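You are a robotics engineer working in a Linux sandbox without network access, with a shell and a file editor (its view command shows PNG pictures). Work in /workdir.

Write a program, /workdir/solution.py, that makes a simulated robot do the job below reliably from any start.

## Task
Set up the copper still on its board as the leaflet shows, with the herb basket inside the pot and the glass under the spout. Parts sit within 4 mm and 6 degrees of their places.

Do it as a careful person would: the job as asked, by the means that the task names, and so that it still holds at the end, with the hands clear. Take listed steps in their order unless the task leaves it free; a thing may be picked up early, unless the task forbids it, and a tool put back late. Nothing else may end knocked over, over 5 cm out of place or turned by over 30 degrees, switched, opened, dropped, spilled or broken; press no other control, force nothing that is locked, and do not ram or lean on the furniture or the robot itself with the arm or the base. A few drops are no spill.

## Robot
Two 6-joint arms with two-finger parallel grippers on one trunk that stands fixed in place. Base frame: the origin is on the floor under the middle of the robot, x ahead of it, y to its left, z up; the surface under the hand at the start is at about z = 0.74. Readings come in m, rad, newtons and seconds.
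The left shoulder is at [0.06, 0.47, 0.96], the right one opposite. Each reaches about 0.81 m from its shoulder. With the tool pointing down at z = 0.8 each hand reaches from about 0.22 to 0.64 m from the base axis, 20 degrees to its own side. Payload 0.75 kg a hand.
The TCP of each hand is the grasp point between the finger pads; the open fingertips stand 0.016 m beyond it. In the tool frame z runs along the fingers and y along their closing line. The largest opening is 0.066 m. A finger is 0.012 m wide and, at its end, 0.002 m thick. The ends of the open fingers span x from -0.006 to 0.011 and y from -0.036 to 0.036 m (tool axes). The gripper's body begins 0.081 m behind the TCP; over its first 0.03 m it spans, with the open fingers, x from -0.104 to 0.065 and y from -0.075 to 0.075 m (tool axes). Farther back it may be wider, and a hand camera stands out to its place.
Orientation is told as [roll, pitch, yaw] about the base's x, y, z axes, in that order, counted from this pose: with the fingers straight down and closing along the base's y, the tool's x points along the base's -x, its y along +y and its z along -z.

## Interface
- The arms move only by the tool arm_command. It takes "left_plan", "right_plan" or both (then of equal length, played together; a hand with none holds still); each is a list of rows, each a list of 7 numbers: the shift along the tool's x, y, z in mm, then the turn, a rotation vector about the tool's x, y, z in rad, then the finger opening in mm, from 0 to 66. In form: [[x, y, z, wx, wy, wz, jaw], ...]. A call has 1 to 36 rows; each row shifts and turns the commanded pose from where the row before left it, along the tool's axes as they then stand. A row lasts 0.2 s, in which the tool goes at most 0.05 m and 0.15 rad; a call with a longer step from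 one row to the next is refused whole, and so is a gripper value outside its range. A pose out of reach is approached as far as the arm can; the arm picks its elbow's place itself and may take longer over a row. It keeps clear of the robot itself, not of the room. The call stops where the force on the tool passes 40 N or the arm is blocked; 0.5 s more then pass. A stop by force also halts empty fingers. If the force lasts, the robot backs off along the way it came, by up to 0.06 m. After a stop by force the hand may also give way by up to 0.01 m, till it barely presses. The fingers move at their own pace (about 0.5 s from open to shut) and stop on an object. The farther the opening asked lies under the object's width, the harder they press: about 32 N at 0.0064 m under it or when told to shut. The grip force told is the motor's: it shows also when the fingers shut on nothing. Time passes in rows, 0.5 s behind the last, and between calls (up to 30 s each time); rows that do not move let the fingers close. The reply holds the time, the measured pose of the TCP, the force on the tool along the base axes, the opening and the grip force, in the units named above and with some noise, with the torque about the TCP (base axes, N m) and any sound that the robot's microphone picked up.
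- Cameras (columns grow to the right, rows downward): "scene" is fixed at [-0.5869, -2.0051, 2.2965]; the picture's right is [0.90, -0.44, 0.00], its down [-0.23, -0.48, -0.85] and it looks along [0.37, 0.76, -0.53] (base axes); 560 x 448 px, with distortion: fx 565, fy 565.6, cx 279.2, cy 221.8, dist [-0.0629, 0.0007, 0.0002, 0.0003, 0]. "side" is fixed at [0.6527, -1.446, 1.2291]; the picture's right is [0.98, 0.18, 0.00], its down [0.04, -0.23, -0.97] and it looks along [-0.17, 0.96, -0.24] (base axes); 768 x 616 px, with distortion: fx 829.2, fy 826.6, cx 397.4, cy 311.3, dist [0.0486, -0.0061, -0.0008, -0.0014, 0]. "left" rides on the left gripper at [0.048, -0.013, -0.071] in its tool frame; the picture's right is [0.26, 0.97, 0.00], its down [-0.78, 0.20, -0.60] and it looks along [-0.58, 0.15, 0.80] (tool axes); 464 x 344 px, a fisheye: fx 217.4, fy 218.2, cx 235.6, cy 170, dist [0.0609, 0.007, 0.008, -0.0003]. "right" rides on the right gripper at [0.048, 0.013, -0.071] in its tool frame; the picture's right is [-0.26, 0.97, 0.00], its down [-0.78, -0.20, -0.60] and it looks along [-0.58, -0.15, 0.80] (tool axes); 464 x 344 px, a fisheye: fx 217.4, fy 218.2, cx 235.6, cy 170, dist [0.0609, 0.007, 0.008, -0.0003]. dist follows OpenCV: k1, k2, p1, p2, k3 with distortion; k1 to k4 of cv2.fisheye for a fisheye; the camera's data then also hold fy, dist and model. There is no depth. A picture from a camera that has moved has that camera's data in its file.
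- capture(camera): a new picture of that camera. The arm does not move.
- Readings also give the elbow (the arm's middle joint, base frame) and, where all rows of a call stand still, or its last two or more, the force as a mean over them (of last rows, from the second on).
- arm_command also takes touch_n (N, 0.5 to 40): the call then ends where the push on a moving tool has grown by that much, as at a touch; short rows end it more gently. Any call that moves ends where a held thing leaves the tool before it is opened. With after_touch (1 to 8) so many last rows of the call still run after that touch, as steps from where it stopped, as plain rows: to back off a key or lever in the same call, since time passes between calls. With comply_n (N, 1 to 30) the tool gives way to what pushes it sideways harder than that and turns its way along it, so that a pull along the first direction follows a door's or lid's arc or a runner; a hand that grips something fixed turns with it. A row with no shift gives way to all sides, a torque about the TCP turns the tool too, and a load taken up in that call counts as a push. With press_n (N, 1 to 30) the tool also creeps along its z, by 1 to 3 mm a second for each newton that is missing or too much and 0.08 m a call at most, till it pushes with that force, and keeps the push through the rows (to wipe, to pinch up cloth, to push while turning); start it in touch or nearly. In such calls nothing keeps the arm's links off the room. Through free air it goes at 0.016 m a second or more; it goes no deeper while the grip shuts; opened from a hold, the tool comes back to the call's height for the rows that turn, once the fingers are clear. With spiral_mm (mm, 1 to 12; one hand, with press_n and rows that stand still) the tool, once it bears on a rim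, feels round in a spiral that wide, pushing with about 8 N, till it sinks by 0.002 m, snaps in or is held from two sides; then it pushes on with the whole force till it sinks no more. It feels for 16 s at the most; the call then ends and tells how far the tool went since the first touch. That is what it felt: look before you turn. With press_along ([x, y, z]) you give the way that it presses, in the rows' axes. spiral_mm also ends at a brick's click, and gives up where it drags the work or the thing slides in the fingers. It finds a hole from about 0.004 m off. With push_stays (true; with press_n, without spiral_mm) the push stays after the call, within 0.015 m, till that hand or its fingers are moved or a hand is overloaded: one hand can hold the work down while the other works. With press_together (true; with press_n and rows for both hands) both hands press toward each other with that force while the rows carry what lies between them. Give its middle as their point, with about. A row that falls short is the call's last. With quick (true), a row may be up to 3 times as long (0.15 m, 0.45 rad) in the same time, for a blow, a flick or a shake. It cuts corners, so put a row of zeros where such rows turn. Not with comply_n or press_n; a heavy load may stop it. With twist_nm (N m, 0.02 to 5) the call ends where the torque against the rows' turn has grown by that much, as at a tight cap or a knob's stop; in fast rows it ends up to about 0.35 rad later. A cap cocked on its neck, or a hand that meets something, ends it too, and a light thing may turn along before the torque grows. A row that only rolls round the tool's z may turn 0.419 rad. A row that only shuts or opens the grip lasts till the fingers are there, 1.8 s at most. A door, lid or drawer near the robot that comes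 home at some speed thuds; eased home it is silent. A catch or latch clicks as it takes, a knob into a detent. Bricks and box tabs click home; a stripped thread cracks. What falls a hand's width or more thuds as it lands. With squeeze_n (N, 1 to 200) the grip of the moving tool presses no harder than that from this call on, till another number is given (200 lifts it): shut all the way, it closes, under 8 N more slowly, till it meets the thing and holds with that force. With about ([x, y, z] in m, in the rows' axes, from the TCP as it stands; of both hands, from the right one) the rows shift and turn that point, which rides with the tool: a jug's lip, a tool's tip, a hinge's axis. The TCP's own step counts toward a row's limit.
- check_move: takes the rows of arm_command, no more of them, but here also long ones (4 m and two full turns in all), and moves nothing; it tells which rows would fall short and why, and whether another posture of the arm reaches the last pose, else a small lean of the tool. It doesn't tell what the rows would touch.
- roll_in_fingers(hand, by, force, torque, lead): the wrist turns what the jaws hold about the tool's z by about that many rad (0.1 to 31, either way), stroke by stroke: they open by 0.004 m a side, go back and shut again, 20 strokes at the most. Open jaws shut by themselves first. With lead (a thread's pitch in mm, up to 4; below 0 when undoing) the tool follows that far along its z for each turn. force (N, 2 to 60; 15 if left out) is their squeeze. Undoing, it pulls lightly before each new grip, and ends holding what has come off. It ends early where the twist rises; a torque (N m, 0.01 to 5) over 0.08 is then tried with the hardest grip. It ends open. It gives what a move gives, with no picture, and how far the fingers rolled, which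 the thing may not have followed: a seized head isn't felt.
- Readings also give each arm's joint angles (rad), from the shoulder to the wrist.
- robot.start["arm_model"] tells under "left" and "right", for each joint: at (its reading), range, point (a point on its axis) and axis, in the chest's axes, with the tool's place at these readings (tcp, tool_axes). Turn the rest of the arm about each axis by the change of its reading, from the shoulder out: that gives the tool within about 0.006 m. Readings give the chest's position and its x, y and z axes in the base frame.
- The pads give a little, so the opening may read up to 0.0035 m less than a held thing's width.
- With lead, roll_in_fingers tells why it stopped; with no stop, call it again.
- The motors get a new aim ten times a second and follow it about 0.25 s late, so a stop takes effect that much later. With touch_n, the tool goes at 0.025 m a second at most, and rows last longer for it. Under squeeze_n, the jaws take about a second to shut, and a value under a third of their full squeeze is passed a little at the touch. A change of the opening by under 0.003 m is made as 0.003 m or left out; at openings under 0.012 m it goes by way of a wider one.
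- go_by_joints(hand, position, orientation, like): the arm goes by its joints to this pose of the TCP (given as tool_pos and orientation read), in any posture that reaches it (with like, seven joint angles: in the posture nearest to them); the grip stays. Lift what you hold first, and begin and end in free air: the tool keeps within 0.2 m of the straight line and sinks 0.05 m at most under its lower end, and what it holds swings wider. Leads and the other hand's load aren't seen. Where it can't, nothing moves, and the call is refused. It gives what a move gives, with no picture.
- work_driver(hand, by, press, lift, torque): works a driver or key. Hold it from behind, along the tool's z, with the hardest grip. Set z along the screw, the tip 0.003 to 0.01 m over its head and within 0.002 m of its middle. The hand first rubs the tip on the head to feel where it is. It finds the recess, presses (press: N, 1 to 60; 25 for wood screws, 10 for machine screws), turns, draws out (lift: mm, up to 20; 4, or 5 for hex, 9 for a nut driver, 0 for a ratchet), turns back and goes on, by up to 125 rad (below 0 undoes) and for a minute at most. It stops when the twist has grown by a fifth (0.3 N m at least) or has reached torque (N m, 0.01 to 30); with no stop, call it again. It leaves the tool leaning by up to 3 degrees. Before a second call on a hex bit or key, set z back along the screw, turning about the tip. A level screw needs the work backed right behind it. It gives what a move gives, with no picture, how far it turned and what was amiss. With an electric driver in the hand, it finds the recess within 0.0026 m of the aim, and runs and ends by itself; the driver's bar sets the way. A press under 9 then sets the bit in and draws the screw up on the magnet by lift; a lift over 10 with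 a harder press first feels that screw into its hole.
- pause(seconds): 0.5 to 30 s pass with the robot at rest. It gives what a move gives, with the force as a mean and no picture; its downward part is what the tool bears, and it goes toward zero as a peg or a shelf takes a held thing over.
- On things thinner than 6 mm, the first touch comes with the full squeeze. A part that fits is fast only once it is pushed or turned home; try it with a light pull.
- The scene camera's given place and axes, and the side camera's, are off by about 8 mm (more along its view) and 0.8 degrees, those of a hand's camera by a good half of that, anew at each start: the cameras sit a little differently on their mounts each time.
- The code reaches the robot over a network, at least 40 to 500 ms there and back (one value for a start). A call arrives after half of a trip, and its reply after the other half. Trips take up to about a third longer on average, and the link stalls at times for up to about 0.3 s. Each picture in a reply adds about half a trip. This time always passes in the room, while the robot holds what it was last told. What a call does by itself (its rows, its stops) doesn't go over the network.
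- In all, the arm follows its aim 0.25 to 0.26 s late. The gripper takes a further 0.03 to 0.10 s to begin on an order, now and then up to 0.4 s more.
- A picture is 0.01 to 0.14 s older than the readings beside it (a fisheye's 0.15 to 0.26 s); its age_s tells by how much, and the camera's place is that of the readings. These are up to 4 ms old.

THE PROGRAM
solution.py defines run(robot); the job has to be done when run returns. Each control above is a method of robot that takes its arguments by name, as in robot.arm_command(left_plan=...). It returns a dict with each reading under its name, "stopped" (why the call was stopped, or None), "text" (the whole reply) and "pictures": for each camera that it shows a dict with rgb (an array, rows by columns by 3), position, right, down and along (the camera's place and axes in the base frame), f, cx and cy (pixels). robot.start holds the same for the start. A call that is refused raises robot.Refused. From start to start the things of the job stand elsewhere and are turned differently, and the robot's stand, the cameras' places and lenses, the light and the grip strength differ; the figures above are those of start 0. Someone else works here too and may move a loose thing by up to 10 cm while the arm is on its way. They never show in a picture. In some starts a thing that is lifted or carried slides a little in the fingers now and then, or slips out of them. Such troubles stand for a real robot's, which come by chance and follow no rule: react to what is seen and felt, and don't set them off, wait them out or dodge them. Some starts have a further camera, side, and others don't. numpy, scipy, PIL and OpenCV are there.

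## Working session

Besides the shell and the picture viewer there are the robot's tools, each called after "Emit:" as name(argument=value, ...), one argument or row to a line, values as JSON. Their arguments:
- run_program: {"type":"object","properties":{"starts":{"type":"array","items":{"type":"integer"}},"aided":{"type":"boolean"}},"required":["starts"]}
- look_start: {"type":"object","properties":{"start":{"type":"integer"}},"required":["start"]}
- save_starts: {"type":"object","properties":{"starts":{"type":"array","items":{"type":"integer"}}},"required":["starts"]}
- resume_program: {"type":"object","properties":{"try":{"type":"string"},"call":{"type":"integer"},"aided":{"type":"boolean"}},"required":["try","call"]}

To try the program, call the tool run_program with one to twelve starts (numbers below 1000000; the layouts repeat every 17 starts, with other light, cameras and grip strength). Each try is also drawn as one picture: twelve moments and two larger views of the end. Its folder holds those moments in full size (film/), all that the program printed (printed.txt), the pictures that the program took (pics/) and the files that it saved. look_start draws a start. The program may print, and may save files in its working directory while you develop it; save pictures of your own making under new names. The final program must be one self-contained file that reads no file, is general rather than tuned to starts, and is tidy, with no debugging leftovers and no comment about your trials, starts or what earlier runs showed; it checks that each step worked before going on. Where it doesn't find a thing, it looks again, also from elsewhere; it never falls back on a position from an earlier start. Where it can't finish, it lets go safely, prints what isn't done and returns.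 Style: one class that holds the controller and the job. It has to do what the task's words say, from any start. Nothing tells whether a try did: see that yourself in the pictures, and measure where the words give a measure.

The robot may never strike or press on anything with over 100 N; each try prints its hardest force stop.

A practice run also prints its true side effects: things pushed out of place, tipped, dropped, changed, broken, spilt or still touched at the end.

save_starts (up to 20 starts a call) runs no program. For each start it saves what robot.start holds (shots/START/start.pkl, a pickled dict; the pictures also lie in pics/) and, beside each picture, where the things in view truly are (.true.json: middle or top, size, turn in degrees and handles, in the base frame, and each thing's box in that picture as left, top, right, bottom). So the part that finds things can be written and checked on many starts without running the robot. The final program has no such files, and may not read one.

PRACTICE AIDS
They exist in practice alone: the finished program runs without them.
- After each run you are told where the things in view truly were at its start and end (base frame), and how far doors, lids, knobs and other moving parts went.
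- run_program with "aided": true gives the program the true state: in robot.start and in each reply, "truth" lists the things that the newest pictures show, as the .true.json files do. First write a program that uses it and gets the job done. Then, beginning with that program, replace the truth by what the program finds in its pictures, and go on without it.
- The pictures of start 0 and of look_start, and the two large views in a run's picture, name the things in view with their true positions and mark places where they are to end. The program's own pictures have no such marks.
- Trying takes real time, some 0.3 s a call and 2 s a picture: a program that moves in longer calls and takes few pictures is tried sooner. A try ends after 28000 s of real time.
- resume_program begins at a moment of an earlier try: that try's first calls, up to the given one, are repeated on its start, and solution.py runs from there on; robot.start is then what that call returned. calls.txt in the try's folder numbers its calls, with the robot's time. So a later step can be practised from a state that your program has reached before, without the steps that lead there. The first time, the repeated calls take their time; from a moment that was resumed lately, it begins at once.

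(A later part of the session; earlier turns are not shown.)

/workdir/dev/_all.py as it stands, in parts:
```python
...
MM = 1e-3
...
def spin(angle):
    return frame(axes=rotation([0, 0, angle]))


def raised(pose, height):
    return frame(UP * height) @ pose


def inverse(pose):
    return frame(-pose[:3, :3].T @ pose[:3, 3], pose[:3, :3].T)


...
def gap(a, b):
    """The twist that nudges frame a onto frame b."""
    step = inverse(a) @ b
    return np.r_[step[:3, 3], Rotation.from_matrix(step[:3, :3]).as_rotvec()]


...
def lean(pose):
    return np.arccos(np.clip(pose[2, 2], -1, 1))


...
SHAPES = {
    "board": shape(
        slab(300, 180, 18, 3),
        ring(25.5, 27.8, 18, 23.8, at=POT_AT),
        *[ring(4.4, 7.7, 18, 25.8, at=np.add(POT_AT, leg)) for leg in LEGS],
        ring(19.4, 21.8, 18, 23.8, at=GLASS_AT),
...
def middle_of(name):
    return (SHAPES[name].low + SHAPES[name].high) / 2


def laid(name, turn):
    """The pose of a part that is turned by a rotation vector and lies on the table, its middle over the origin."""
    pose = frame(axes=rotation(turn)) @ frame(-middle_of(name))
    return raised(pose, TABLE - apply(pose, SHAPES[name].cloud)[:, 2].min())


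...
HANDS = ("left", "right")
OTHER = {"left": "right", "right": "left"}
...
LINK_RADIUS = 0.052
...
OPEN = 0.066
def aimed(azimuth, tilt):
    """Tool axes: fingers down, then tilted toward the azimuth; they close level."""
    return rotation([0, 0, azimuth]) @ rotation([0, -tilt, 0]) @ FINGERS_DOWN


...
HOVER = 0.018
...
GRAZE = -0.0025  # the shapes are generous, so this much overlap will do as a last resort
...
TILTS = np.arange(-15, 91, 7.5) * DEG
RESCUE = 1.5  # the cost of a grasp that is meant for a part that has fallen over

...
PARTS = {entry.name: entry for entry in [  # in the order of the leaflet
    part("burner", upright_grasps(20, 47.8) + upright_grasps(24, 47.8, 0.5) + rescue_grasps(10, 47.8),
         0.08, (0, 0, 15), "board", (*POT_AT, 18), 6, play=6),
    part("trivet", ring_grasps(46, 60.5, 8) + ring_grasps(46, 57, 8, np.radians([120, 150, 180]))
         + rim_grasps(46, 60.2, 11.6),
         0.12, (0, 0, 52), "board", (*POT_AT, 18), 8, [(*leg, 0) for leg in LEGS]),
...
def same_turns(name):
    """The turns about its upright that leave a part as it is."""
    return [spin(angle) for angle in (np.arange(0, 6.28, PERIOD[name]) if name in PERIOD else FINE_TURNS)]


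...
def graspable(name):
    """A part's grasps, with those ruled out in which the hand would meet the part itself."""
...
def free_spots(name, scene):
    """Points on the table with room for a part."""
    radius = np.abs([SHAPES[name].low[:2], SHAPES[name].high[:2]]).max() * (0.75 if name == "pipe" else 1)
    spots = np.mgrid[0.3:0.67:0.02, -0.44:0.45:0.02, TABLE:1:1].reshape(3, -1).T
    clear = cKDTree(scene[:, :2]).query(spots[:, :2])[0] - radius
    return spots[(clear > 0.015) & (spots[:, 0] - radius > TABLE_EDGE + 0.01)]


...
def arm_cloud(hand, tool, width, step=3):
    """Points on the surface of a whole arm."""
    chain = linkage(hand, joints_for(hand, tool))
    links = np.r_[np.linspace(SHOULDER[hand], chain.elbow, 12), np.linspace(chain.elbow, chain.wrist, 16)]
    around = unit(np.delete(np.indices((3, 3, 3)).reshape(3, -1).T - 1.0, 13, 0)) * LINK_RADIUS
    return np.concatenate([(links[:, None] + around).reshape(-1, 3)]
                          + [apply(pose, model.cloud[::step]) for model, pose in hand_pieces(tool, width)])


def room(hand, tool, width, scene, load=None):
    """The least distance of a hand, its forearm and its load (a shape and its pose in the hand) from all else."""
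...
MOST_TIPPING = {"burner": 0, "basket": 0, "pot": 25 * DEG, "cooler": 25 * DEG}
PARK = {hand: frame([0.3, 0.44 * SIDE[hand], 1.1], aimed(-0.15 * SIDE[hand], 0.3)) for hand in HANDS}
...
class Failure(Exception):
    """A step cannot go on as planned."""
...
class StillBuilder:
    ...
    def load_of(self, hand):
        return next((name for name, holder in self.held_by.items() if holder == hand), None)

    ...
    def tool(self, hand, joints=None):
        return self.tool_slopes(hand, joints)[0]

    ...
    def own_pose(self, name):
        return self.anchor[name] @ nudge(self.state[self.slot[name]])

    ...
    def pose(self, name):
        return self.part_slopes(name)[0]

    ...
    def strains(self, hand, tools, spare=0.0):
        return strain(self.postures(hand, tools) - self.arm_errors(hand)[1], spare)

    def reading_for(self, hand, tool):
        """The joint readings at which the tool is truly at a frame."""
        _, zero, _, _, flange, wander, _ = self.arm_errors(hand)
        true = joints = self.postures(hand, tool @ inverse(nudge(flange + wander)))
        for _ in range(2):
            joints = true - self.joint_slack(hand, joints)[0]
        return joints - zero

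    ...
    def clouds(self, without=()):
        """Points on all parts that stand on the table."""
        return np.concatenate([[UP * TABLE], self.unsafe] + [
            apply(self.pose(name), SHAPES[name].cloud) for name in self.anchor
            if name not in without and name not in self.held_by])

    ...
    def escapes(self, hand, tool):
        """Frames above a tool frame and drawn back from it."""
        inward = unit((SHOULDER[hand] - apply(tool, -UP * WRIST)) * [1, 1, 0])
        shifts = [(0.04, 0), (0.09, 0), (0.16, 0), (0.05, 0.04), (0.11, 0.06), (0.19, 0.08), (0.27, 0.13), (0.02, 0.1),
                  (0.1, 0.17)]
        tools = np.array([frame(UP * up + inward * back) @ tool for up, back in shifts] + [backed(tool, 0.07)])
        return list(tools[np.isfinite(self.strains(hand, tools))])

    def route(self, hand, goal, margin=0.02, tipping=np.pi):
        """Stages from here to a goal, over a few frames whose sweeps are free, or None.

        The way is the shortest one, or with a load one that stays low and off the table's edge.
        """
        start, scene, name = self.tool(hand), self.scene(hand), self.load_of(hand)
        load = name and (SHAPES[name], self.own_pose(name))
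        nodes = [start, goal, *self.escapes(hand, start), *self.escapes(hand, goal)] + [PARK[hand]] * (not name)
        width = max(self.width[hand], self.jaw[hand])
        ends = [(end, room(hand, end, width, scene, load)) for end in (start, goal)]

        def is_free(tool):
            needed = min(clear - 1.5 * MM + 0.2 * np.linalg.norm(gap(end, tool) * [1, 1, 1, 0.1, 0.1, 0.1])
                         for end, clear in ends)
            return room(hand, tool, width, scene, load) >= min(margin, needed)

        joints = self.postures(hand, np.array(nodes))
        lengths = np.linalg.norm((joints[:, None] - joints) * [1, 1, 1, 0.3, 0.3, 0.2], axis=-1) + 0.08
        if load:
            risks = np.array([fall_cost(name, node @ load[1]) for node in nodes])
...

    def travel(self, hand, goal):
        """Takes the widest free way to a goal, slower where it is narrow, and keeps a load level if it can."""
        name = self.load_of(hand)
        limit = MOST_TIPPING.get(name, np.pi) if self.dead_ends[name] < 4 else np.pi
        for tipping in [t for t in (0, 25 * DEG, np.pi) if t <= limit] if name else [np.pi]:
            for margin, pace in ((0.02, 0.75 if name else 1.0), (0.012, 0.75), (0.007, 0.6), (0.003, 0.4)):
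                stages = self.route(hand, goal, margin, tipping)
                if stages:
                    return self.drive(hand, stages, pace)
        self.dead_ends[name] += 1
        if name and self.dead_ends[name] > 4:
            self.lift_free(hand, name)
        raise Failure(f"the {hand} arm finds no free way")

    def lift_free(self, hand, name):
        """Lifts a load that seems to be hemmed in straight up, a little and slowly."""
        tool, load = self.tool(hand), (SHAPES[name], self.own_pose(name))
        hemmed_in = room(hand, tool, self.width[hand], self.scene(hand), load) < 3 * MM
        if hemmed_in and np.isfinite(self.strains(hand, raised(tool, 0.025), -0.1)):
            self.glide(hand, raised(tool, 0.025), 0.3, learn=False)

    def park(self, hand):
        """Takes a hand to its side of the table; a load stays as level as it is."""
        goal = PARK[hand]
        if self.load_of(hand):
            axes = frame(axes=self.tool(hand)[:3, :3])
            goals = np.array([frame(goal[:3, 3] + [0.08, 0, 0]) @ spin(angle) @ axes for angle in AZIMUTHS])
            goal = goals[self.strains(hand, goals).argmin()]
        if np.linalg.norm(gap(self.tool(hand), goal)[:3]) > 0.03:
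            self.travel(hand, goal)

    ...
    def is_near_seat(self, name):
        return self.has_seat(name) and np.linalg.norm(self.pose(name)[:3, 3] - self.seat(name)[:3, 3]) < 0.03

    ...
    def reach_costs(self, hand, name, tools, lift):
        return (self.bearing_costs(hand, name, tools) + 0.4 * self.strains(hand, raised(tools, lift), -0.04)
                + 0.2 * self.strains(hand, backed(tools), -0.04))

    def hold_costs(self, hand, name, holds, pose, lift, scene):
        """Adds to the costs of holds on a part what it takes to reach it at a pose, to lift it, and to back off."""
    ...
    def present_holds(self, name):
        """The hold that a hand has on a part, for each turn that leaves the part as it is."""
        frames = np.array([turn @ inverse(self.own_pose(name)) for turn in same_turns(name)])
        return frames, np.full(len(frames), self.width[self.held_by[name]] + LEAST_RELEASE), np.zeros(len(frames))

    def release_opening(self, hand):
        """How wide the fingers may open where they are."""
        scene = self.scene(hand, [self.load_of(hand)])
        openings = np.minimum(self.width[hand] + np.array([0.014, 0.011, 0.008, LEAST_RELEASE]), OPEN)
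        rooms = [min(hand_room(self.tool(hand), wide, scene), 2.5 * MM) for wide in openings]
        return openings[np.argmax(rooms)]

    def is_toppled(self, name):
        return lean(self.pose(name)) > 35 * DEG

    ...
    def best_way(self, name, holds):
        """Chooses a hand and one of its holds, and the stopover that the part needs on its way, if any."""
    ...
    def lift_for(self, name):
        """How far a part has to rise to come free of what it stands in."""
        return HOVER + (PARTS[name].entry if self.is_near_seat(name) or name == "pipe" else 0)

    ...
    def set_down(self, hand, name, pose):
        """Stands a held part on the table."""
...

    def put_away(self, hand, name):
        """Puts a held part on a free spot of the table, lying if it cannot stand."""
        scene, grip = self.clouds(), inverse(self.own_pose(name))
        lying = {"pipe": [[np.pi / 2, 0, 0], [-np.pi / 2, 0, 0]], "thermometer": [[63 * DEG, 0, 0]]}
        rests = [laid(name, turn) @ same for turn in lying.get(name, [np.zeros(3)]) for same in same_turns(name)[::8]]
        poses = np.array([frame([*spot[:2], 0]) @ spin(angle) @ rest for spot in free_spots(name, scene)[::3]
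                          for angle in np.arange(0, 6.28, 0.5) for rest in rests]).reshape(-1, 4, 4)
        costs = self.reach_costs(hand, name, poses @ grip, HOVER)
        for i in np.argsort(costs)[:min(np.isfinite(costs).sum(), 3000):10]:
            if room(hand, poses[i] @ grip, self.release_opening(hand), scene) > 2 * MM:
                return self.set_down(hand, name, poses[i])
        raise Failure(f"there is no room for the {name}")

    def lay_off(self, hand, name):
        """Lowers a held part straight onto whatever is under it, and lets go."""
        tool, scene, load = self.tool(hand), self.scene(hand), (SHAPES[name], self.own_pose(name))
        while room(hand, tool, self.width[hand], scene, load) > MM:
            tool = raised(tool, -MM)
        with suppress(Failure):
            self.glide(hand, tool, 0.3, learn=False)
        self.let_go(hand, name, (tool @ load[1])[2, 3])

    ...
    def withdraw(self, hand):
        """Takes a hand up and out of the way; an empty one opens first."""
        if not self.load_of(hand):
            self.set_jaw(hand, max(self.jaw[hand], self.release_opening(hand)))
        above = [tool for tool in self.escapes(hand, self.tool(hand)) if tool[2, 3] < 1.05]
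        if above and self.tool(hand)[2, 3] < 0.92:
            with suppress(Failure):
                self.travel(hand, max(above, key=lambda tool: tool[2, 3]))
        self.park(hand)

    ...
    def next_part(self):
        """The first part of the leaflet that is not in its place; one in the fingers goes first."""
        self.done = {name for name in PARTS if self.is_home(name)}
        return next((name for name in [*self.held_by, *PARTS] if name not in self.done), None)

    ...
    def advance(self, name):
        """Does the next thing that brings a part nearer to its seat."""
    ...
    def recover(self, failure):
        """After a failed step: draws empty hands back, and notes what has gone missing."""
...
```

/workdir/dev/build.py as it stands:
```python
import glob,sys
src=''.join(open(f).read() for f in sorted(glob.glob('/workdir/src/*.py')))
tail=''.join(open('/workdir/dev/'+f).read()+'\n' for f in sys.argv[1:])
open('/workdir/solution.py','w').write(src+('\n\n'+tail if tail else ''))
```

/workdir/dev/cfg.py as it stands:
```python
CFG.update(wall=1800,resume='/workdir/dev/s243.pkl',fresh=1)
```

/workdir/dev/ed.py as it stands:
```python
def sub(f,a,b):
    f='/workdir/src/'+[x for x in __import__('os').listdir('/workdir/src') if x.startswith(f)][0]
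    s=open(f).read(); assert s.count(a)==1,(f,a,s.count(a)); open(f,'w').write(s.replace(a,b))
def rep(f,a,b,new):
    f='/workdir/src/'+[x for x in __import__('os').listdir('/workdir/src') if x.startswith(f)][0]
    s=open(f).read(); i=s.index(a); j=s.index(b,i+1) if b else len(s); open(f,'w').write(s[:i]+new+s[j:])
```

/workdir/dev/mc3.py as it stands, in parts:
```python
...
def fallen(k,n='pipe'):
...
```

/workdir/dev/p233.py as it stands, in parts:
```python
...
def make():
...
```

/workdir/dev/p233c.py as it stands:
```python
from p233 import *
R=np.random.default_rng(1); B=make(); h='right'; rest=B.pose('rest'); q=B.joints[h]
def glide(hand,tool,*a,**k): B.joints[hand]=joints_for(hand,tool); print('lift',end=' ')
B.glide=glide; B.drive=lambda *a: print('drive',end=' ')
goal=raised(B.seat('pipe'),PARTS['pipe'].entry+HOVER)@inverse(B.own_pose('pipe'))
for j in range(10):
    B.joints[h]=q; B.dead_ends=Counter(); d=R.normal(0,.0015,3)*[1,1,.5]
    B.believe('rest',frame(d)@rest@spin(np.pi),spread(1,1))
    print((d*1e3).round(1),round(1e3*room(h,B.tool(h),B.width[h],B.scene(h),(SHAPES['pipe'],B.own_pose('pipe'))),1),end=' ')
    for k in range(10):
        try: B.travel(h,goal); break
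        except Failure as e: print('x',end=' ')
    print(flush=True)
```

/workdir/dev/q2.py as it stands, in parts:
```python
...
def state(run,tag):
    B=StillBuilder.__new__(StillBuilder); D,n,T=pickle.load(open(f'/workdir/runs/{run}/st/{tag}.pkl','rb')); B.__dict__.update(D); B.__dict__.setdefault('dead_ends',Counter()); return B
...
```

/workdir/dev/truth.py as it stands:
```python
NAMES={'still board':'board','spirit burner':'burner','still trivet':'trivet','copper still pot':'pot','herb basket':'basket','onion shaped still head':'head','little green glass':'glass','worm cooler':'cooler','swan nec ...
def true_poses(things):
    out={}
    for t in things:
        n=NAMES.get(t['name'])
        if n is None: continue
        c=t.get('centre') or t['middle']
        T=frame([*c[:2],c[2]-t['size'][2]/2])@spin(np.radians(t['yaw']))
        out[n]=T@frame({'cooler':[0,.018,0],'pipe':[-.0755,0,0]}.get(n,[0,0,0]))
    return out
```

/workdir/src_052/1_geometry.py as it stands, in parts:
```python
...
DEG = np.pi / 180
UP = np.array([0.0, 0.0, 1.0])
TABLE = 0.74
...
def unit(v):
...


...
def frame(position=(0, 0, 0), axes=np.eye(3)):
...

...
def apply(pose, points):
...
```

View /workdir/dev/a.png

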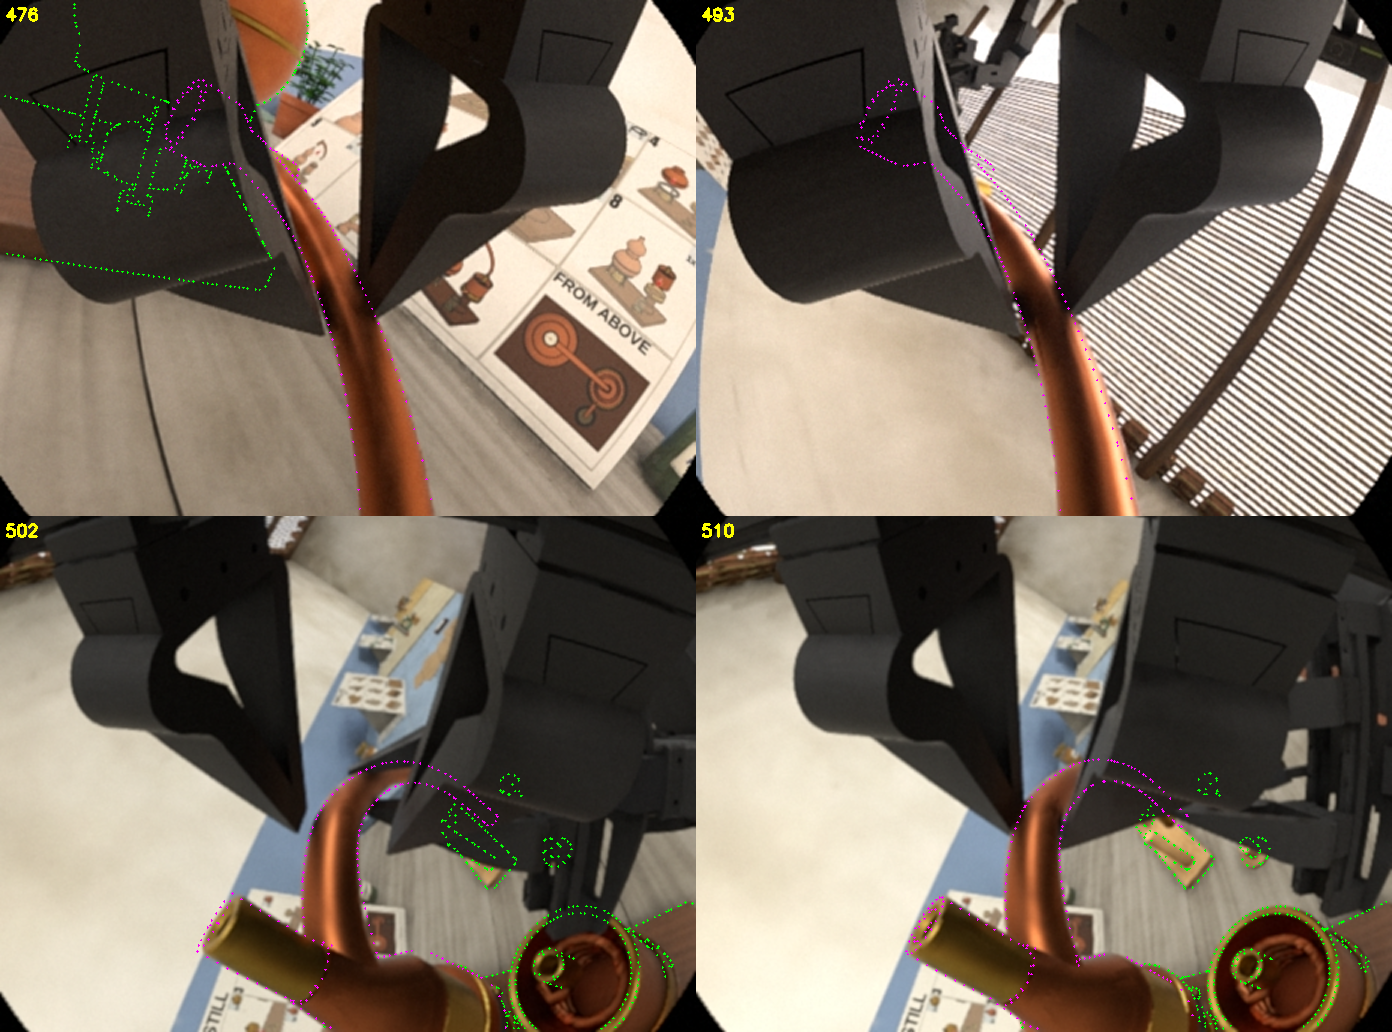

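```bash
cd /workdir/dev; export OMP_NUM_THREADS=1 OPENBLAS_NUM_THREADS=1; grep -n "^def \|^[A-Z_]* =" ../src/1_geometry.py; python - <<'E'
from ed import *
sub('5_','''    around = unit(np.delete(np.indices((3, 3, 3)).reshape(3, -1).T - 1.0, 13, 0)) * LINK_RADIUS
    return np.concatenate([(links[:, None] + around).reshape(-1, 3)]''','''    return np.concatenate([(links[:, None] + ALL_WAYS * LINK_RADIUS).reshape(-1, 3)]''')
sub('5_','''RESCUE = 1.5 ''','''ALL_WAYS = unit(np.array([way for way in product((-1.0, 0.0, 1.0), repeat=3) if any(way)]))
RESCUE = 1.5 ''')
sub('6c','''    def route(self, hand, goal, margin=0.02, tipping=np.pi):
''','''    def detours(self, hand, tool):
        """Frames that lead step by step out of a narrow place, to where the room is widest, and on to all sides."""
        scene, name, steps = self.scene(hand), self.load_of(hand), [tool]
        load, width = name and (SHAPES[name], self.own_pose(name)), max(self.width[hand], self.jaw[hand])

        def around(distance):
            tools = np.array([frame(distance * way) @ steps[-1] for way in ALL_WAYS])
            return list(tools[np.isfinite(self.strains(hand, tools, -0.08))])

        while len(steps) < 12:
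            widest = max([steps[-1], *around(0.007)], key=lambda step: min(room(hand, step, width, scene, load), 0.03))
            if widest is steps[-1]:
                break
            steps.append(widest)
        return steps[1:] + around(0.08) + self.escapes(hand, steps[-1])

    def route(self, hand, goal, margin=0.02, tipping=np.pi, detours=()):
''')
sub('6c','''        nodes = [start, goal, *self.escapes(hand, start), *self.escapes(hand, goal)] + [PARK[hand]] * (not name)
''','''        nodes = [start, goal, *self.escapes(hand, start), *self.escapes(hand, goal), *detours]
        nodes += [PARK[hand]] * (not name)
''')
rep('6c','    def travel(self','    def park(self','''    def travel(self, hand, goal, detours=()):
        """Takes the widest free way to a goal, slower where it is narrow, and keeps a load level if it can."""
        name = self.load_of(hand)
        limit = MOST_TIPPING.get(name, np.pi) if self.dead_ends[name] < 4 else np.pi
        tippings = [tipping for tipping in (0, 25 * DEG, np.pi) if tipping <= limit] if name else [np.pi]
        paces = [(0.02, 0.75 if name else 1.0), (0.012, 0.75), (0.007, 0.6), (0.003, 0.4)]
        for tipping, (margin, pace) in product(tippings[-1:], paces[1::2]) if detours else product(tippings, paces):
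            stages = self.route(hand, goal, margin, tipping, detours)
            if stages:
                return self.drive(hand, stages, pace)
        if not detours:
            detours = self.detours(hand, self.tool(hand)) + self.detours(hand, goal)
            if detours:
                return self.travel(hand, goal, detours)
        self.dead_ends[name] += 1
        raise Failure(f"the {hand} arm finds no free way")

''')
E
cat > d4.py <<'E'
from q2 import *
def go(B,h,goal):
    def drive(hand,stages,pace):
        name=B.load_of(h); load=name and (SHAPES[name],B.own_pose(name)); scene=B.scene(h); w=max(B.width[h],B.jaw[h])
        print('drive',pace,[(s[-1][:3,3],round(1e3*min(room(h,t,w,scene,load) for t in s),1)) for s in stages])
    B.drive=drive; t=time.time()
    try: B.travel(h,goal)
    except Failure as e: print(e)
    print('time',round(time.time()-t,1))
if __name__=='__main__':
  for c in ('c510','c520'): B=state('054_start243',c); go(B,'right',PARK['right'])
  B=state('054_start243','c476'); holds=B.present_holds('pipe'); way=B.best_way('pipe',{'right':holds}); go(B,'right',way.stopover@holds[0][way.hold])
  B=state('054_start243','c456'); g=frame(B.pose('pot')[:3,3]+[0,0,.03],aimed(.7,1.2)); go(B,'right',g)
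  g=frame([.9,0,.9],aimed(.7,1.2)); go(B,'right',g)
E
python d4.py; python p233c.py
```

```text
20:MM = 1e-3
21:DEG = np.pi / 180
22:UP = np.array([0.0, 0.0, 1.0])
23:TABLE = 0.74
28:def unit(v):
32:def skew(v):
36:def rotation(v):
40:def frame(position=(0, 0, 0), axes=np.eye(3)):
46:def spin(angle):
50:def raised(pose, height):
54:def inverse(pose):
58:def apply(pose, points):
62:def nudge(twist):
67:def gap(a, b):
73:def carried(pose):
79:def heading(pose):
83:def lean(pose):
87:def wrapped(angle, period=2 * np.pi):
91:def between(a, b, step=0.015, turn=0.1):
98:def spread(shift, turn):
106:def curve(points, density=3):
113:def solid(skins, creases, distance, low, high, faces=()):
117:def turned(outline, hidden=(), at=(0, 0), arc=(0, 360)):
163:def ring(inner, outer, bottom, top, **place):
167:def rod(radius, bottom, top, **place):
171:def tube(path, first_radius, last_radius):
187:def straight_crease(a, b, outward, spacing=2.5 * MM):
193:def convex(corners):
209:def slab(length, width, height, bevel):
229:def shape(*solids):
246:def distance_to(model, points, limit=0.03):
256:def distance_table(model, cell, limit=0.03):
264:def contour(model, eye):
276:def blocked(model, eye, points, margin=0.0):
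drive 0.4 [(array([ 0.4 , -0.11,  1.03]), np.float64(3.7)), (array([ 0.3 , -0.44,  1.1 ]), np.float64(16.2))]
time 3.4
the right arm finds no free way
time 6.9
the right arm finds no free way
time 3.6
the right arm finds no free way
time 7.7
the right arm finds no free way
time 3.3
grasp 214 [ 0.01 -0.01  0.01  0.02  0.02  0.04] [0.05 0.   0.12] 0.0008700180343539275
joints [ 0.37  0.33  2.17 -2.28  0.68  1.17] read [ 0.4   0.31  2.2  -2.28  0.68  1.16]
[0.5 1.2 0.2] -2.3 x x x x x x x x x x 
[-2.   1.4  0.3] -2.7 drive 
[-0.8  0.9  0.3] -2.5 drive 
[0.4 0.  0.4] -3.4 drive 
[-1.1 -0.2 -0.4] -3.2 drive 
[ 0.9  0.1 -0.2] -3.0 drive 
[-1.2 -0.4  0. ] -3.4 drive 
[-0.4  1.9  0.8] -2.1 x x x x x x x x x x 
[-4.1 -2.8 -0.1] -4.0 drive 
[-0.6  0.3  0.2] -3.0 drive 
```

```bash
cd /workdir/dev; export OMP_NUM_THREADS=1 OPENBLAS_NUM_THREADS=1; cat > d5.py <<'E'
from d4 import *
for c in ('c476','c520'):
    B=state('054_start243',c); h='right'
    name=B.load_of(h); load=name and (SHAPES[name],B.own_pose(name)); scene=B.scene(h); w=max(B.width[h],B.jaw[h]); T=B.tool(h)
    print(c,room(h,T,w,scene,load),{n:round(1e3*room(h,T,w,np.r_[[UP*TABLE],apply(B.pose(n),SHAPES[n].cloud)],load),1) for n in B.anchor if n!=name})
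    for t in B.detours(h,T)[:12]: print((t-T)[:3,3]*1e3,round(1e3*room(h,t,w,scene,load),1))
E
python d5.py; sed -n 225,262p ../src/1_geometry.py
```

```text
c476 -0.0015031344207745274 {'board': np.float64(30.0), 'rest': np.float64(-1.5), 'pot': np.float64(4.1), 'cooler': np.float64(30.0), 'head': np.float64(26.9), 'trivet': np.float64(0.6), 'basket': np.float64(30.0), 'burner': np.float64(30.0), 'glass': 30.0, 'holder': 30.0, 'thermometer': 30.0}
[-7.  0.  0.] -0.3
[-11.95   0.    -4.95] 0.9
[-58.14 -46.19 -51.14] -11.2
[-68.52 -56.57  -4.95] 0.5
[-58.14 -46.19  41.24] -0.2
[-68.52   0.   -61.52] -21.6
[-91.95   0.    -4.95] 18.9
[-68.52   0.    51.62] -1.2
[-58.14  46.19 -51.14] -11.2
[-68.52  56.57  -4.95] -2.4
[-58.14  46.19  41.24] -5.0
[-11.95 -56.57 -61.52] -21.6
c520 0.002292379491260488 {'board': np.float64(2.3), 'rest': np.float64(2.3), 'pot': np.float64(2.3), 'cooler': np.float64(2.3), 'head': np.float64(2.3), 'trivet': np.float64(2.3), 'basket': np.float64(2.3), 'burner': np.float64(2.3), 'glass': np.float64(2.3), 'holder': np.float64(2.3), 'thermometer': np.float64(2.3), 'pipe': np.float64(2.3)}
[7. 0. 0.] 8.0
[11.04 -4.04  4.04] 10.0
[11.04 -8.99  8.99] 13.3
[ 15.08 -13.03  13.03] 16.0
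[ 19.12 -17.07  17.07] 18.0
[-27.06 -63.26 -29.11] -24.8
[-37.44 -73.64  17.07] -8.7
[-27.06 -63.26  63.26] 14.9
[-37.44 -17.07 -39.49] -35.2
[-60.88 -17.07  17.07] -19.0
[-37.44 -17.07  73.64] 11.3
[-27.06  29.11 -29.11] -24.8
    top = np.mgrid[-half[0]:half[0]:6 * MM, -half[1]:half[1]:6 * MM, 2 * half[2]:1:1].reshape(3, -1).T
    return solid(skins, [], distance, centre - half, centre + half, [top])


def shape(*solids):
    """Joins solids. `cloud` samples the surface for collision tests."""
    points, normals, links, count = [np.zeros((0, 3))], [np.zeros((0, 3))], [np.zeros((0, 2), int)], 0
    for skin, skin_normals in (skin for s in solids for skin in s.skins):
        index = np.arange(skin[..., 0].size).reshape(skin.shape[:2]) + count
        links += [np.c_[index[:-1].ravel(), index[1:].ravel()], np.c_[index[:, :-1].ravel(), index[:, 1:].ravel()]]
        points.append(skin.reshape(-1, 3))
        normals.append(skin_normals.reshape(-1, 3))
        count += index.size
    crease, outward, along = (np.concatenate([points[0], *(c[k] for s in solids for c in s.creases)]) for k in range(3))
    cloud = np.concatenate([crease, *points, *(face for s in solids for face in s.faces)])
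    cloud = cloud[np.unique(np.floor(cloud / (5 * MM)), axis=0, return_index=True)[1]]
    return SimpleNamespace(solids=solids, points=np.concatenate(points), normals=np.concatenate(normals),
                           links=np.concatenate(links), crease=crease, outward=outward, along=along, cloud=cloud,
                           low=np.min([s.low for s in solids], 0), high=np.max([s.high for s in solids], 0))


def distance_to(model, points, limit=0.03):
    """Signed distances of points from a shape, cut off at `limit`."""
    result = np.full(len(points), limit)
    for s in model.solids:
        near = np.flatnonzero(((points > s.low - limit) & (points < s.high + limit)).all(1))
        if len(near):
            result[near] = np.minimum(result[near], s.distance(points[near]))
    return result


def distance_table(model, cell, limit=0.03):
    """A faster form of distance_to for a shape that is asked often."""
    low = model.low - limit
    size = np.ceil((model.high + limit - low) / cell).astype(int) + 1
    table = distance_to(model, np.indices(size).reshape(3, -1).T * cell + low, limit).reshape(size)
    return lambda points: table[tuple(np.clip(((points - low) / cell + 0.5).astype(int), 0, size - 1).T)]
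```

```bash
cd /workdir/dev; export OMP_NUM_THREADS=1 OPENBLAS_NUM_THREADS=1; python - <<'E'
from ed import *
sub('6c','''        def is_free(tool):
            needed = min(clear - 1.5 * MM + 0.2 * np.linalg.norm(gap(end, tool) * [1, 1, 1, 0.1, 0.1, 0.1])
''','''        widening = 0.2 if margin > MM else 0.04  # how fast the room has to grow from a narrow end

        def is_free(tool):
            needed = min(clear - 1.5 * MM + widening * np.linalg.norm(gap(end, tool) * [1, 1, 1, 0.1, 0.1, 0.1])
''')
sub('6c','''for end in (start, goal)]

        widening''','''for end in (start, goal)]
        widening''')
rep('6c','    def travel(self','    def park(self','''    def travel(self, hand, goal):
        """Takes the widest free way to a goal, slower where it is narrow, and keeps a load level if it can."""
        name = self.load_of(hand)
        limit = MOST_TIPPING.get(name, np.pi) if self.dead_ends[name] < 4 else np.pi
        tippings = [tipping for tipping in (0, 25 * DEG, np.pi) if tipping <= limit] if name else [np.pi]
        for tipping in tippings:
            for margin, pace in ((0.02, 0.75 if name else 1.0), (0.012, 0.75), (0.007, 0.6), (0.003, 0.4)):
                stages = self.route(hand, goal, margin, tipping)
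                if stages:
                    return self.drive(hand, stages, pace)
        detours = self.detours(hand, self.tool(hand)) + self.detours(hand, goal)
        for margin, pace in ((0.012, 0.6), (0.003, 0.4), (MM, 0.3)):
            stages = self.route(hand, goal, margin, tippings[-1], detours)
            if stages:
                return self.drive(hand, stages, pace)
        self.dead_ends[name] += 1
        if name and self.dead_ends[name] > 4:
            self.lift_free(hand, name)
        raise Failure(f"the {hand} arm finds no free way")

    def lift_free(self, hand, name):
        """Lifts a load that seems to be hemmed in straight up, a little and slowly."""
        tool, load = self.tool(hand), (SHAPES[name], self.own_pose(name))
        hemmed_in = room(hand, tool, self.width[hand], self.scene(hand), load) < 3 * MM
        if hemmed_in and np.isfinite(self.strains(hand, raised(tool, 0.025), -0.1)):
            self.glide(hand, raised(tool, 0.025), 0.3, learn=False)

''')
sub('6d','''        return HOVER + (PARTS[name].entry if self.is_near_seat(name) or name == "pipe" else 0)''','''        stuck_in = self.is_near_seat(name) or name == "pipe" and not self.is_toppled(name)
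        return HOVER + PARTS[name].entry * stuck_in''')
sub('6e','''            if not self.load_of(hand):
                with suppress(Failure):
                    self.withdraw(hand)
        for name in lost:''','''            try:
                if not self.load_of(hand):
                    self.withdraw(hand)
            except Failure:
                with suppress(Failure):
                    self.withdraw(OTHER[hand])
        for name in lost:''')
E
python d4.py; python p233c.py; cat > d6.py <<'E'
from p233 import *
for B,h in ((make(),'right'),(state('054_start243','c510'),'left'),(state('054_start243','c476'),'right')):
    B.set_down=lambda h,n,p: print('down',p[:3,3],round(np.degrees(lean(p))))
    t=time.time()
    try: B.put_away(h,'pipe')
    except Failure as e: print(e,len(free_spots('pipe',B.clouds())))
    print(time.time()-t)
E
python d6.py
```

```text
drive 0.4 [(array([ 0.4 , -0.11,  1.03]), np.float64(3.7)), (array([ 0.3 , -0.44,  1.1 ]), np.float64(16.2))]
time 2.9
drive 0.3 [(array([ 0.4 , -0.02,  1.04]), np.float64(13.3)), (array([ 0.37, -0.05,  1.08]), np.float64(1.5)), (array([ 0.3 , -0.44,  1.1 ]), np.float64(6.0))]
time 7.2
drive 0.3 [(array([ 0.61, -0.13,  0.79]), np.float64(-1.3)), (array([ 0.57, -0.14,  0.85]), np.float64(-1.3)), (array([ 0.41, -0.11,  1.06]), np.float64(5.0))]
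time 4.0
drive 0.3 [(array([ 0.56, -0.01,  0.89]), np.float64(-4.0)), (array([0.59, 0.02, 0.85]), np.float64(-8.3))]
time 8.2
the right arm finds no free way
time 4.4
grasp 214 [ 0.01 -0.01  0.01  0.02  0.02  0.04] [0.05 0.   0.12] 0.0008700180343539275
joints [ 0.37  0.33  2.17 -2.28  0.68  1.17] read [ 0.4   0.31  2.2  -2.28  0.68  1.16]
[0.5 1.2 0.2] -2.3 drive 
[-2.   1.4  0.3] -2.7 drive 
[-0.8  0.9  0.3] -2.5 drive 
[0.4 0.  0.4] -3.4 drive 
[-1.1 -0.2 -0.4] -3.2 drive 
[ 0.9  0.1 -0.2] -3.0 drive 
[-1.2 -0.4  0. ] -3.4 drive 
[-0.4  1.9  0.8] -2.1 drive 
[-4.1 -2.8 -0.1] -4.0 drive 
[-0.6  0.3  0.2] -3.0 drive 
grasp 214 [ 0.01 -0.01  0.01  0.02  0.02  0.04] [0.05 0.   0.12] 0.0008700180343539275
joints [ 0.37  0.33  2.17 -2.28  0.68  1.17] read [ 0.4   0.31  2.2  -2.28  0.68  1.16]
down [ 0.36 -0.34  0.75] 90
0.042473554611206055
there is no room for the pipe 142
0.22509121894836426
there is no room for the pipe 142
0.040453195571899414
```

```bash
cd /workdir/dev; export OMP_NUM_THREADS=1 OPENBLAS_NUM_THREADS=1; python - <<'E'
from ed import *
sub('6c','''for end in (start, goal)]
        widening''','''for end in (start, goal)]
        if ends[1][1] < 1.5 * GRAZE:
            return None
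        widening''')
rep('6e','    def put_away(self','    def lay_off(','''    def put_away(self, hand, name):
        """Puts a held part on a free spot of the table; one that cannot stand lies as flat as the hand allows."""
        scene, grip, opening = self.clouds(), inverse(self.own_pose(name)), self.release_opening(hand)
        for tilts in {"pipe": [(90, -90), (70, -70, 110, -110), (45, -45, 135, -135)],
                      "thermometer": [(63,)]}.get(name, [(0,)]):
            rests = [laid(name, [tilt * DEG, 0, 0]) @ same for tilt in tilts for same in same_turns(name)[::8]]
            poses = np.array([frame([*spot[:2], 0]) @ spin(angle) @ rest for spot in free_spots(name, scene)[::3]
                              for angle in np.arange(0, 6.28, 0.5) for rest in rests]).reshape(-1, 4, 4)
            costs = self.reach_costs(hand, name, poses @ grip, HOVER)
            for i in np.argsort(costs)[:min(np.isfinite(costs).sum(), 3000):5]:
                if room(hand, poses[i] @ grip, opening, scene) > 2 * MM:
                    return self.set_down(hand, name, poses[i])
        raise Failure(f"there is no room for the {name}")

''')
E
python d4.py; python d6.py
```

```text
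drive 0.4 [(array([ 0.4 , -0.11,  1.03]), np.float64(3.7)), (array([ 0.3 , -0.44,  1.1 ]), np.float64(16.2))]
time 2.9
drive 0.3 [(array([ 0.4 , -0.02,  1.04]), np.float64(13.3)), (array([ 0.37, -0.05,  1.08]), np.float64(1.5)), (array([ 0.3 , -0.44,  1.1 ]), np.float64(6.0))]
time 7.3
drive 0.3 [(array([ 0.61, -0.13,  0.79]), np.float64(-1.3)), (array([ 0.57, -0.14,  0.85]), np.float64(-1.3)), (array([ 0.41, -0.11,  1.06]), np.float64(5.0))]
time 4.1
the right arm finds no free way
time 0.1
the right arm finds no free way
time 0.1
grasp 214 [ 0.01 -0.01  0.01  0.02  0.02  0.04] [0.05 0.   0.12] 0.0008700180343539275
joints [ 0.37  0.33  2.17 -2.28  0.68  1.17] read [ 0.4   0.31  2.2  -2.28  0.68  1.16]
down [ 0.36 -0.34  0.75] 90
0.04016995429992676
down [0.58 0.26 0.74] 70
0.13458824157714844
down [ 0.44 -0.4   0.84] 135
0.13706254959106445
```

```bash
cd /workdir/dev; export OMP_NUM_THREADS=1 OPENBLAS_NUM_THREADS=1; cat > mc4.py <<'E'
"""the whole recovery logic with perfect arms and eyes"""
from mc3 import *
def ideal(B,log):
    W={}
    def drive(hand,stages,pace=1,*a,**k):
        B.joints[hand]=B.reading_for(hand,stages[-1][-1])
    def set_jaw(hand,o,**k):
        B.jaw[hand]=float(np.clip(o,0,OPEN)); B.width[hand]=B.jaw[hand] if o>0 else W.get(hand,0)
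    def look(hand,names=None):
        return NS(fits={n:NS(good=True,support=.9,count=99) for n in B.anchor})
    pick=B.pick
    def spy(hand,name,i):
        W[hand]=PARTS[name].width[i]-.001; log.append(f'pick-{hand[0]}'+('' if name==log[0] else '-'+name)); pick(hand,name,i)
    det=B.detours
    def spy2(*a):
        if log[-1]!='det': log.append('det')
        return det(*a)
    B.drive,B.set_jaw,B.look,B.pick,B.detours=drive,set_jaw,look,spy,spy2
    B.lose=lambda n:None; B.clarity['cooler']=99; B.pulls=0
    for h in HANDS: B.width[h]=B.jaw[h]=OPEN
def play(B,n):
    log=[n]; ideal(B,log); fails=0
    for step in range(14):
        B.attempt=None
        if B.next_part()!=n: return 'ok',log
        try: B.advance(n)
        except Failure as f:
            log.append('['+str(f).replace('the ','')+']'); B.recover(f)
            if 'no hand' in str(f) and n not in B.held_by: break
    return 'FAIL',log
if __name__=='__main__':
    t0=time.time()
    for k in eval(sys.argv[1]):
        names=sys.argv[2].split(',') if len(sys.argv)>2 else list(PARTS); n=names[k%len(names)]
        B,s=fallen(k,n); P=B.pose(n); c=apply(P,middle_of(n)); t=time.time()
        r,log=play(B,n)
        print(r,k,'L',s,c[:2].round(2),'lean',round(np.degrees(lean(P))),*log,round(time.time()-t),flush=True)
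E
(timeout 570 python mc4.py "range(0,200)" > /tmp/a.txt 2>&1 &  timeout 570 python mc4.py "range(200,400)" > /tmp/b.txt 2>&1; wait); cat /tmp/a.txt /tmp/b.txt | wc -l;  cat /tmp/a.txt /tmp/b.txt | grep -v -E "^ok.*lean [0-9]+ [a-z]+( pick-[lr]){1,3} [0-9]+$" | cut -c1-330
```

```text
69
FAIL 4 L 10 [0.62 0.06] lean 115 head [no hand can bring head to its place] 8
ok 5 L 8 [ 0.3  -0.04] lean 0 glass pick-l det 14
ok 16 L 2 [ 0.64 -0.06] lean 90 pipe pick-r det pick-l 50
FAIL 206 L 2 [0.54 0.  ] lean 180 thermometer [no hand can bring thermometer to its place] 5
ok 225 L 9 [ 0.4  -0.06] lean 180 burner pick-r pick-l det [left arm finds no free way] 75
FAIL 233 L 12 [0.61 0.01] lean 64 thermometer [no hand can bring thermometer to its place] 10
```

```bash
cd /workdir/dev; export OMP_NUM_THREADS=1 OPENBLAS_NUM_THREADS=1; python build.py tail_log.py; (timeout 1200 python mc4.py "range(400,600)" > /tmp/c.txt 2>&1 &)
```

```text
(no output)
```

Emit:
resume_program(
  try="052_start243",
  call=454,
  aided=true,
)

```text
start 243: the program ran to its end; ended at 1406 s after 168 calls; force stops 0; side effects: none; picture: runs/055_start243/film.png
truly, at the start (base frame, m): still board middle [0.546, 0.04, 0.798], turned 176.0 degrees; spirit burner middle [0.332, 0.143, 0.761], turned -32.0 degrees; still trivet middle [0.306, 0.375, 0.773], turned 33.0 degrees; copper still pot middle [0.545, 0.291, 0.792], turned -71.0 degrees; herb basket middle [0.699, 0.274, 0.772], turned -146.0 degrees; onion shaped still head middle [0.646, 0.506, 0.791], turned 121.0 degrees; little green glass middle [0.349, -0.111, 0.767], turned -49.0 degrees; worm cooler middle [0.402, -0.396, 0.788], turned -2.0 degrees; swan neck pipe middle [0.595, -0.295, 0.82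], turned -66.0 degrees; dial thermometer middle [0.483, -0.321, 0.761], turned 4.0 degrees; thermometer holder middle [0.465, -0.185, 0.753], turned -90.0 degrees
truly, at the end (base frame, m): still board middle [0.512, 0.037, 0.798], turned 175.0 degrees; spirit burner middle [0.589, 0.012, 0.779], turned 24.0 degrees; still trivet middle [0.589, 0.012, 0.791], turned 175.0 degrees; copper still pot middle [0.59, 0.013, 0.868], turned -54.0 degrees; onion shaped still head middle [0.59, 0.014, 0.959], turned 80.0 degrees; little green glass middle [0.435, 0.099, 0.785], turned -63.0 degrees; worm cooler middle [0.431, 0.043, 0.888], turned 175.0 degrees; swan neck pipe middle [0.515, 0.019, 0.988], turned 176.0 degrees; dial thermometer middle [0.59, 0.012, 1.057], turned 90.0 degrees
The still is set up.
home: 9 wall 569
```

```bash
cd /workdir; grep -v " look \|watch\|jaw" runs/055_start243/log.txt | cut -c1-200; sleep 300; wc -l /tmp/c.txt; grep -v -E "^ok.*lean [0-9]+ [a-z]+( pick-[lr]){1,3} [0-9]+$" /tmp/c.txt| cut -c1-330
```

```text
456 t967 ===== pipe wall 3
456 t967 FIND_AGAIN pipe
462 t982 PICK right pipe tilt 40 at (85.0 0.0 107.1) from (51.9 -5.6 79.0) q (0.6 1.0 1.1 -0.6 0.4 -0.3)
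481 t1085 PICK left pipe tilt 60 at (52.0 0.0 116.8) from (40.2 7.3 95.7) q (1.2 0.5 1.2 -1.0 1.2 -0.1)
504 t1179 PICK right pipe tilt 60 at (85.0 0.0 107.1) from (48.4 -7.0 88.1) q (0.4 0.4 1.6 1.1 1.2 -0.8)
518 t1215 INSERT right pipe
534 t1242 LOWER right pipe
543 t1250 LET_GO right pipe
546 t1255 INSPECT pipe
548 t1255 ===== thermometer wall 414
548 t1255 PICK right thermometer tilt 68 at (0.0 0.0 36.5) from (48.4 -31.7 74.0) q (0.8 0.8 1.9 -1.5 1.2 2.7)
563 t1287 INSERT right thermometer
589 t1331 LOWER right thermometer
598 t1338 LET_GO right thermometer
601 t1343 INSPECT thermometer
603 t1343 PRE lean 0.2 off 1.0
607 t1350 PLUMB lean 0.5 off 1.3 true 0 home True
607 t1350 ===== review wall 528
618 t1395 ALLDONE
622 t1406 END wall 569 mem 215
40 /tmp/c.txt
FAIL 404 L 11 [ 0.54 -0.09] lean 64 thermometer [no hand can bring thermometer to its place] 7
ok 405 L 3 [0.47 0.27] lean 180 burner pick-l det pick-r 27
FAIL 415 L 3 [ 0.53 -0.08] lean 90 trivet [no hand can bring trivet to its place] 54
ok 423 L 2 [0.4 0.1] lean 180 burner pick-r det pick-l 35
ok 429 L 12 [ 0.26 -0.29] lean 90 cooler pick-r det [right arm finds no free way] det [right arm finds no free way] pick-r 50
```

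```bash
cd /workdir/dev; export OMP_NUM_THREADS=1 OPENBLAS_NUM_THREADS=1; cat > d7.py <<'E'
from mc3 import *
for k,n in eval(sys.argv[1]):
    B,s=fallen(k,n); P=B.pose(n); print('==',k,n,apply(inverse(B.pose('board'))@P,middle_of(n))*1e3,'axis',P[:3,2],'pot',B.pose('pot')[:3,3],'at',P[:3,3])
    part=graspable(n); scene=B.clouds([n])
    for h in HANDS:
        r=part.cost+B.reach_costs(h,n,P@part.frames,B.lift_for(n)); c=B.hold_costs(h,n,(part.frames,part.opening,part.cost),P,B.lift_for(n),scene)
        idx=np.flatnonzero(np.isfinite(r)); rm=np.array([room(h,P@part.frames[i],part.opening[i],scene) for i in idx]); bare=np.array([room(h,P@part.frames[i],part.opening[i],scene[scene[:,2]<.7585]) for i in idx])
        print(h,len(c),'self-free',np.isfinite(part.cost).sum(),'reach',len(idx),'off the ground',(bare>GRAZE).sum(),'room',np.isfinite(c).sum(),'best',np.sort(rm)[::-1][:3]*1e3)
E
python d7.py "[(206,'thermometer'),(233,'thermometer'),(404,'thermometer'),(4,'head'),(415,'trivet')]"; timeout 400 python mc4.py "range(600,700)" thermometer > /tmp/a.txt; cut -c1-150 /tmp/a.txt
```

```text
== 206 thermometer [ 83.31 -39.57  21.  ] axis [ 0. -0. -1.] pot [0.61 0.16 0.82] at [0.54 0.   0.78]
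left 936 self-free 888 reach 26 off the ground 12 room 0 best [-6.12 -6.27 -6.43]
right 936 self-free 888 reach 25 off the ground 11 room 0 best [-5.22 -5.32 -5.95]
== 233 thermometer [-68.01 136.19  10.25] axis [-0.89  0.11  0.44] pot [0.49 0.02 0.82] at [0.63 0.01 0.74]
left 936 self-free 888 reach 115 off the ground 9 room 0 best [-13. -14. -16.]
right 936 self-free 888 reach 29 off the ground 0 room 0 best [-17.83 -22.   -22.  ]
== 404 thermometer [117.18 -22.07  28.25] axis [0.62 0.65 0.44] pot [ 0.35 -0.06  0.82] at [ 0.53 -0.11  0.76]
left 936 self-free 888 reach 7 off the ground 1 room 0 best [-10.5 -11.  -12.5]
right 936 self-free 888 reach 62 off the ground 41 room 0 best [-5.85 -5.89 -7.09]
== 4 head [  81.1  -160.92   33.53] axis [ 0.64  0.65 -0.42] pot [ 0.43 -0.08  0.82] at [0.59 0.03 0.8 ]
left 936 self-free 840 reach 11 off the ground 0 room 0 best [-3.37 -4.09 -4.51]
right 936 self-free 840 reach 0 off the ground 0 room 0 best []
== 415 trivet [ -34.96 -102.79   49.79] axis [-0.02  1.    0.  ] pot [0.56 0.02 0.74] at [ 0.53 -0.11  0.79]
left 1872 self-free 1096 reach 163 off the ground 104 room 7 best [12. 12. 12.]
right 1872 self-free 1096 reach 74 off the ground 36 room 18 best [28.81 27.5  26.  ]
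ok 600 L 5 [ 0.47 -0.29] lean 64 thermometer pick-r 2
ok 601 L 5 [ 0.52 -0.27] lean 180 thermometer pick-r pick-l 7
ok 602 L 6 [ 0.42 -0.09] lean 64 thermometer pick-r 3
ok 603 L 13 [ 0.38 -0.13] lean 64 thermometer pick-r det 6
ok 604 L 6 [ 0.43 -0.18] lean 64 thermometer pick-r 4
ok 605 L 6 [ 0.44 -0.15] lean 64 thermometer pick-r 6
FAIL 606 L 10 [ 0.52 -0.02] lean 180 thermometer [no hand can bring thermometer to its place] 6
FAIL 607 L 15 [ 0.49 -0.03] lean 64 thermometer [no hand can bring thermometer to its place] 6
ok 608 L 3 [ 0.47 -0.3 ] lean 64 thermometer pick-r 3
ok 609 L 11 [ 0.66 -0.21] lean 180 thermometer pick-r pick-l 13
ok 610 L 0 [ 0.61 -0.18] lean 64 thermometer pick-r 5
ok 611 L 9 [0.53 0.01] lean 180 thermometer pick-l pick-r 11
ok 612 L 8 [ 0.43 -0.12] lean 64 thermometer pick-r 4
ok 613 L 3 [ 0.54 -0.25] lean 180 thermometer pick-r pick-l pick-r 51
FAIL 614 L 10 [ 0.57 -0.03] lean 64 thermometer [no hand can bring thermometer to its place] 6
ok 615 L 9 [ 0.43 -0.12] lean 180 thermometer pick-r pick-l 7
ok 616 L 7 [ 0.41 -0.01] lean 64 thermometer pick-r 3
ok 617 L 8 [ 0.41 -0.15] lean 64 thermometer pick-r 2
ok 618 L 16 [ 0.34 -0.19] lean 180 thermometer pick-r pick-l 16
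ok 619 L 3 [ 0.58 -0.31] lean 64 thermometer pick-r 4
ok 620 L 9 [ 0.41 -0.01] lean 64 thermometer pick-r 2
ok 621 L 5 [ 0.54 -0.17] lean 64 thermometer pick-r 3
ok 622 L 3 [ 0.42 -0.37] lean 64 thermometer pick-r 2
ok 623 L 14 [ 0.6  -0.09] lean 64 thermometer pick-r det 16
ok 624 L 5 [ 0.48 -0.26] lean 64 thermometer pick-r 3
ok 625 L 7 [ 0.49 -0.16] lean 64 thermometer pick-r 2
ok 626 L 14 [ 0.51 -0.19] lean 64 thermometer pick-r det [right arm finds no free way] det [right arm finds no free way] det [right arm finds no free 
ok 627 L 11 [ 0.55 -0.15] lean 64 thermometer pick-r pick-l 27
FAIL 628 L 12 [ 0.54 -0.09] lean 180 thermometer [no hand can bring thermometer to its place] 5
ok 629 L 10 [0.58 0.07] lean 180 thermometer pick-l pick-r 14
ok 630 L 3 [ 0.38 -0.4 ] lean 64 thermometer pick-r 2
ok 631 L 16 [ 0.38 -0.22] lean 180 thermometer pick-r pick-l 15
ok 632 L 3 [ 0.39 -0.41] lean 64 thermometer pick-r 2
ok 633 L 8 [ 0.4  -0.09] lean 64 thermometer pick-r 2
```

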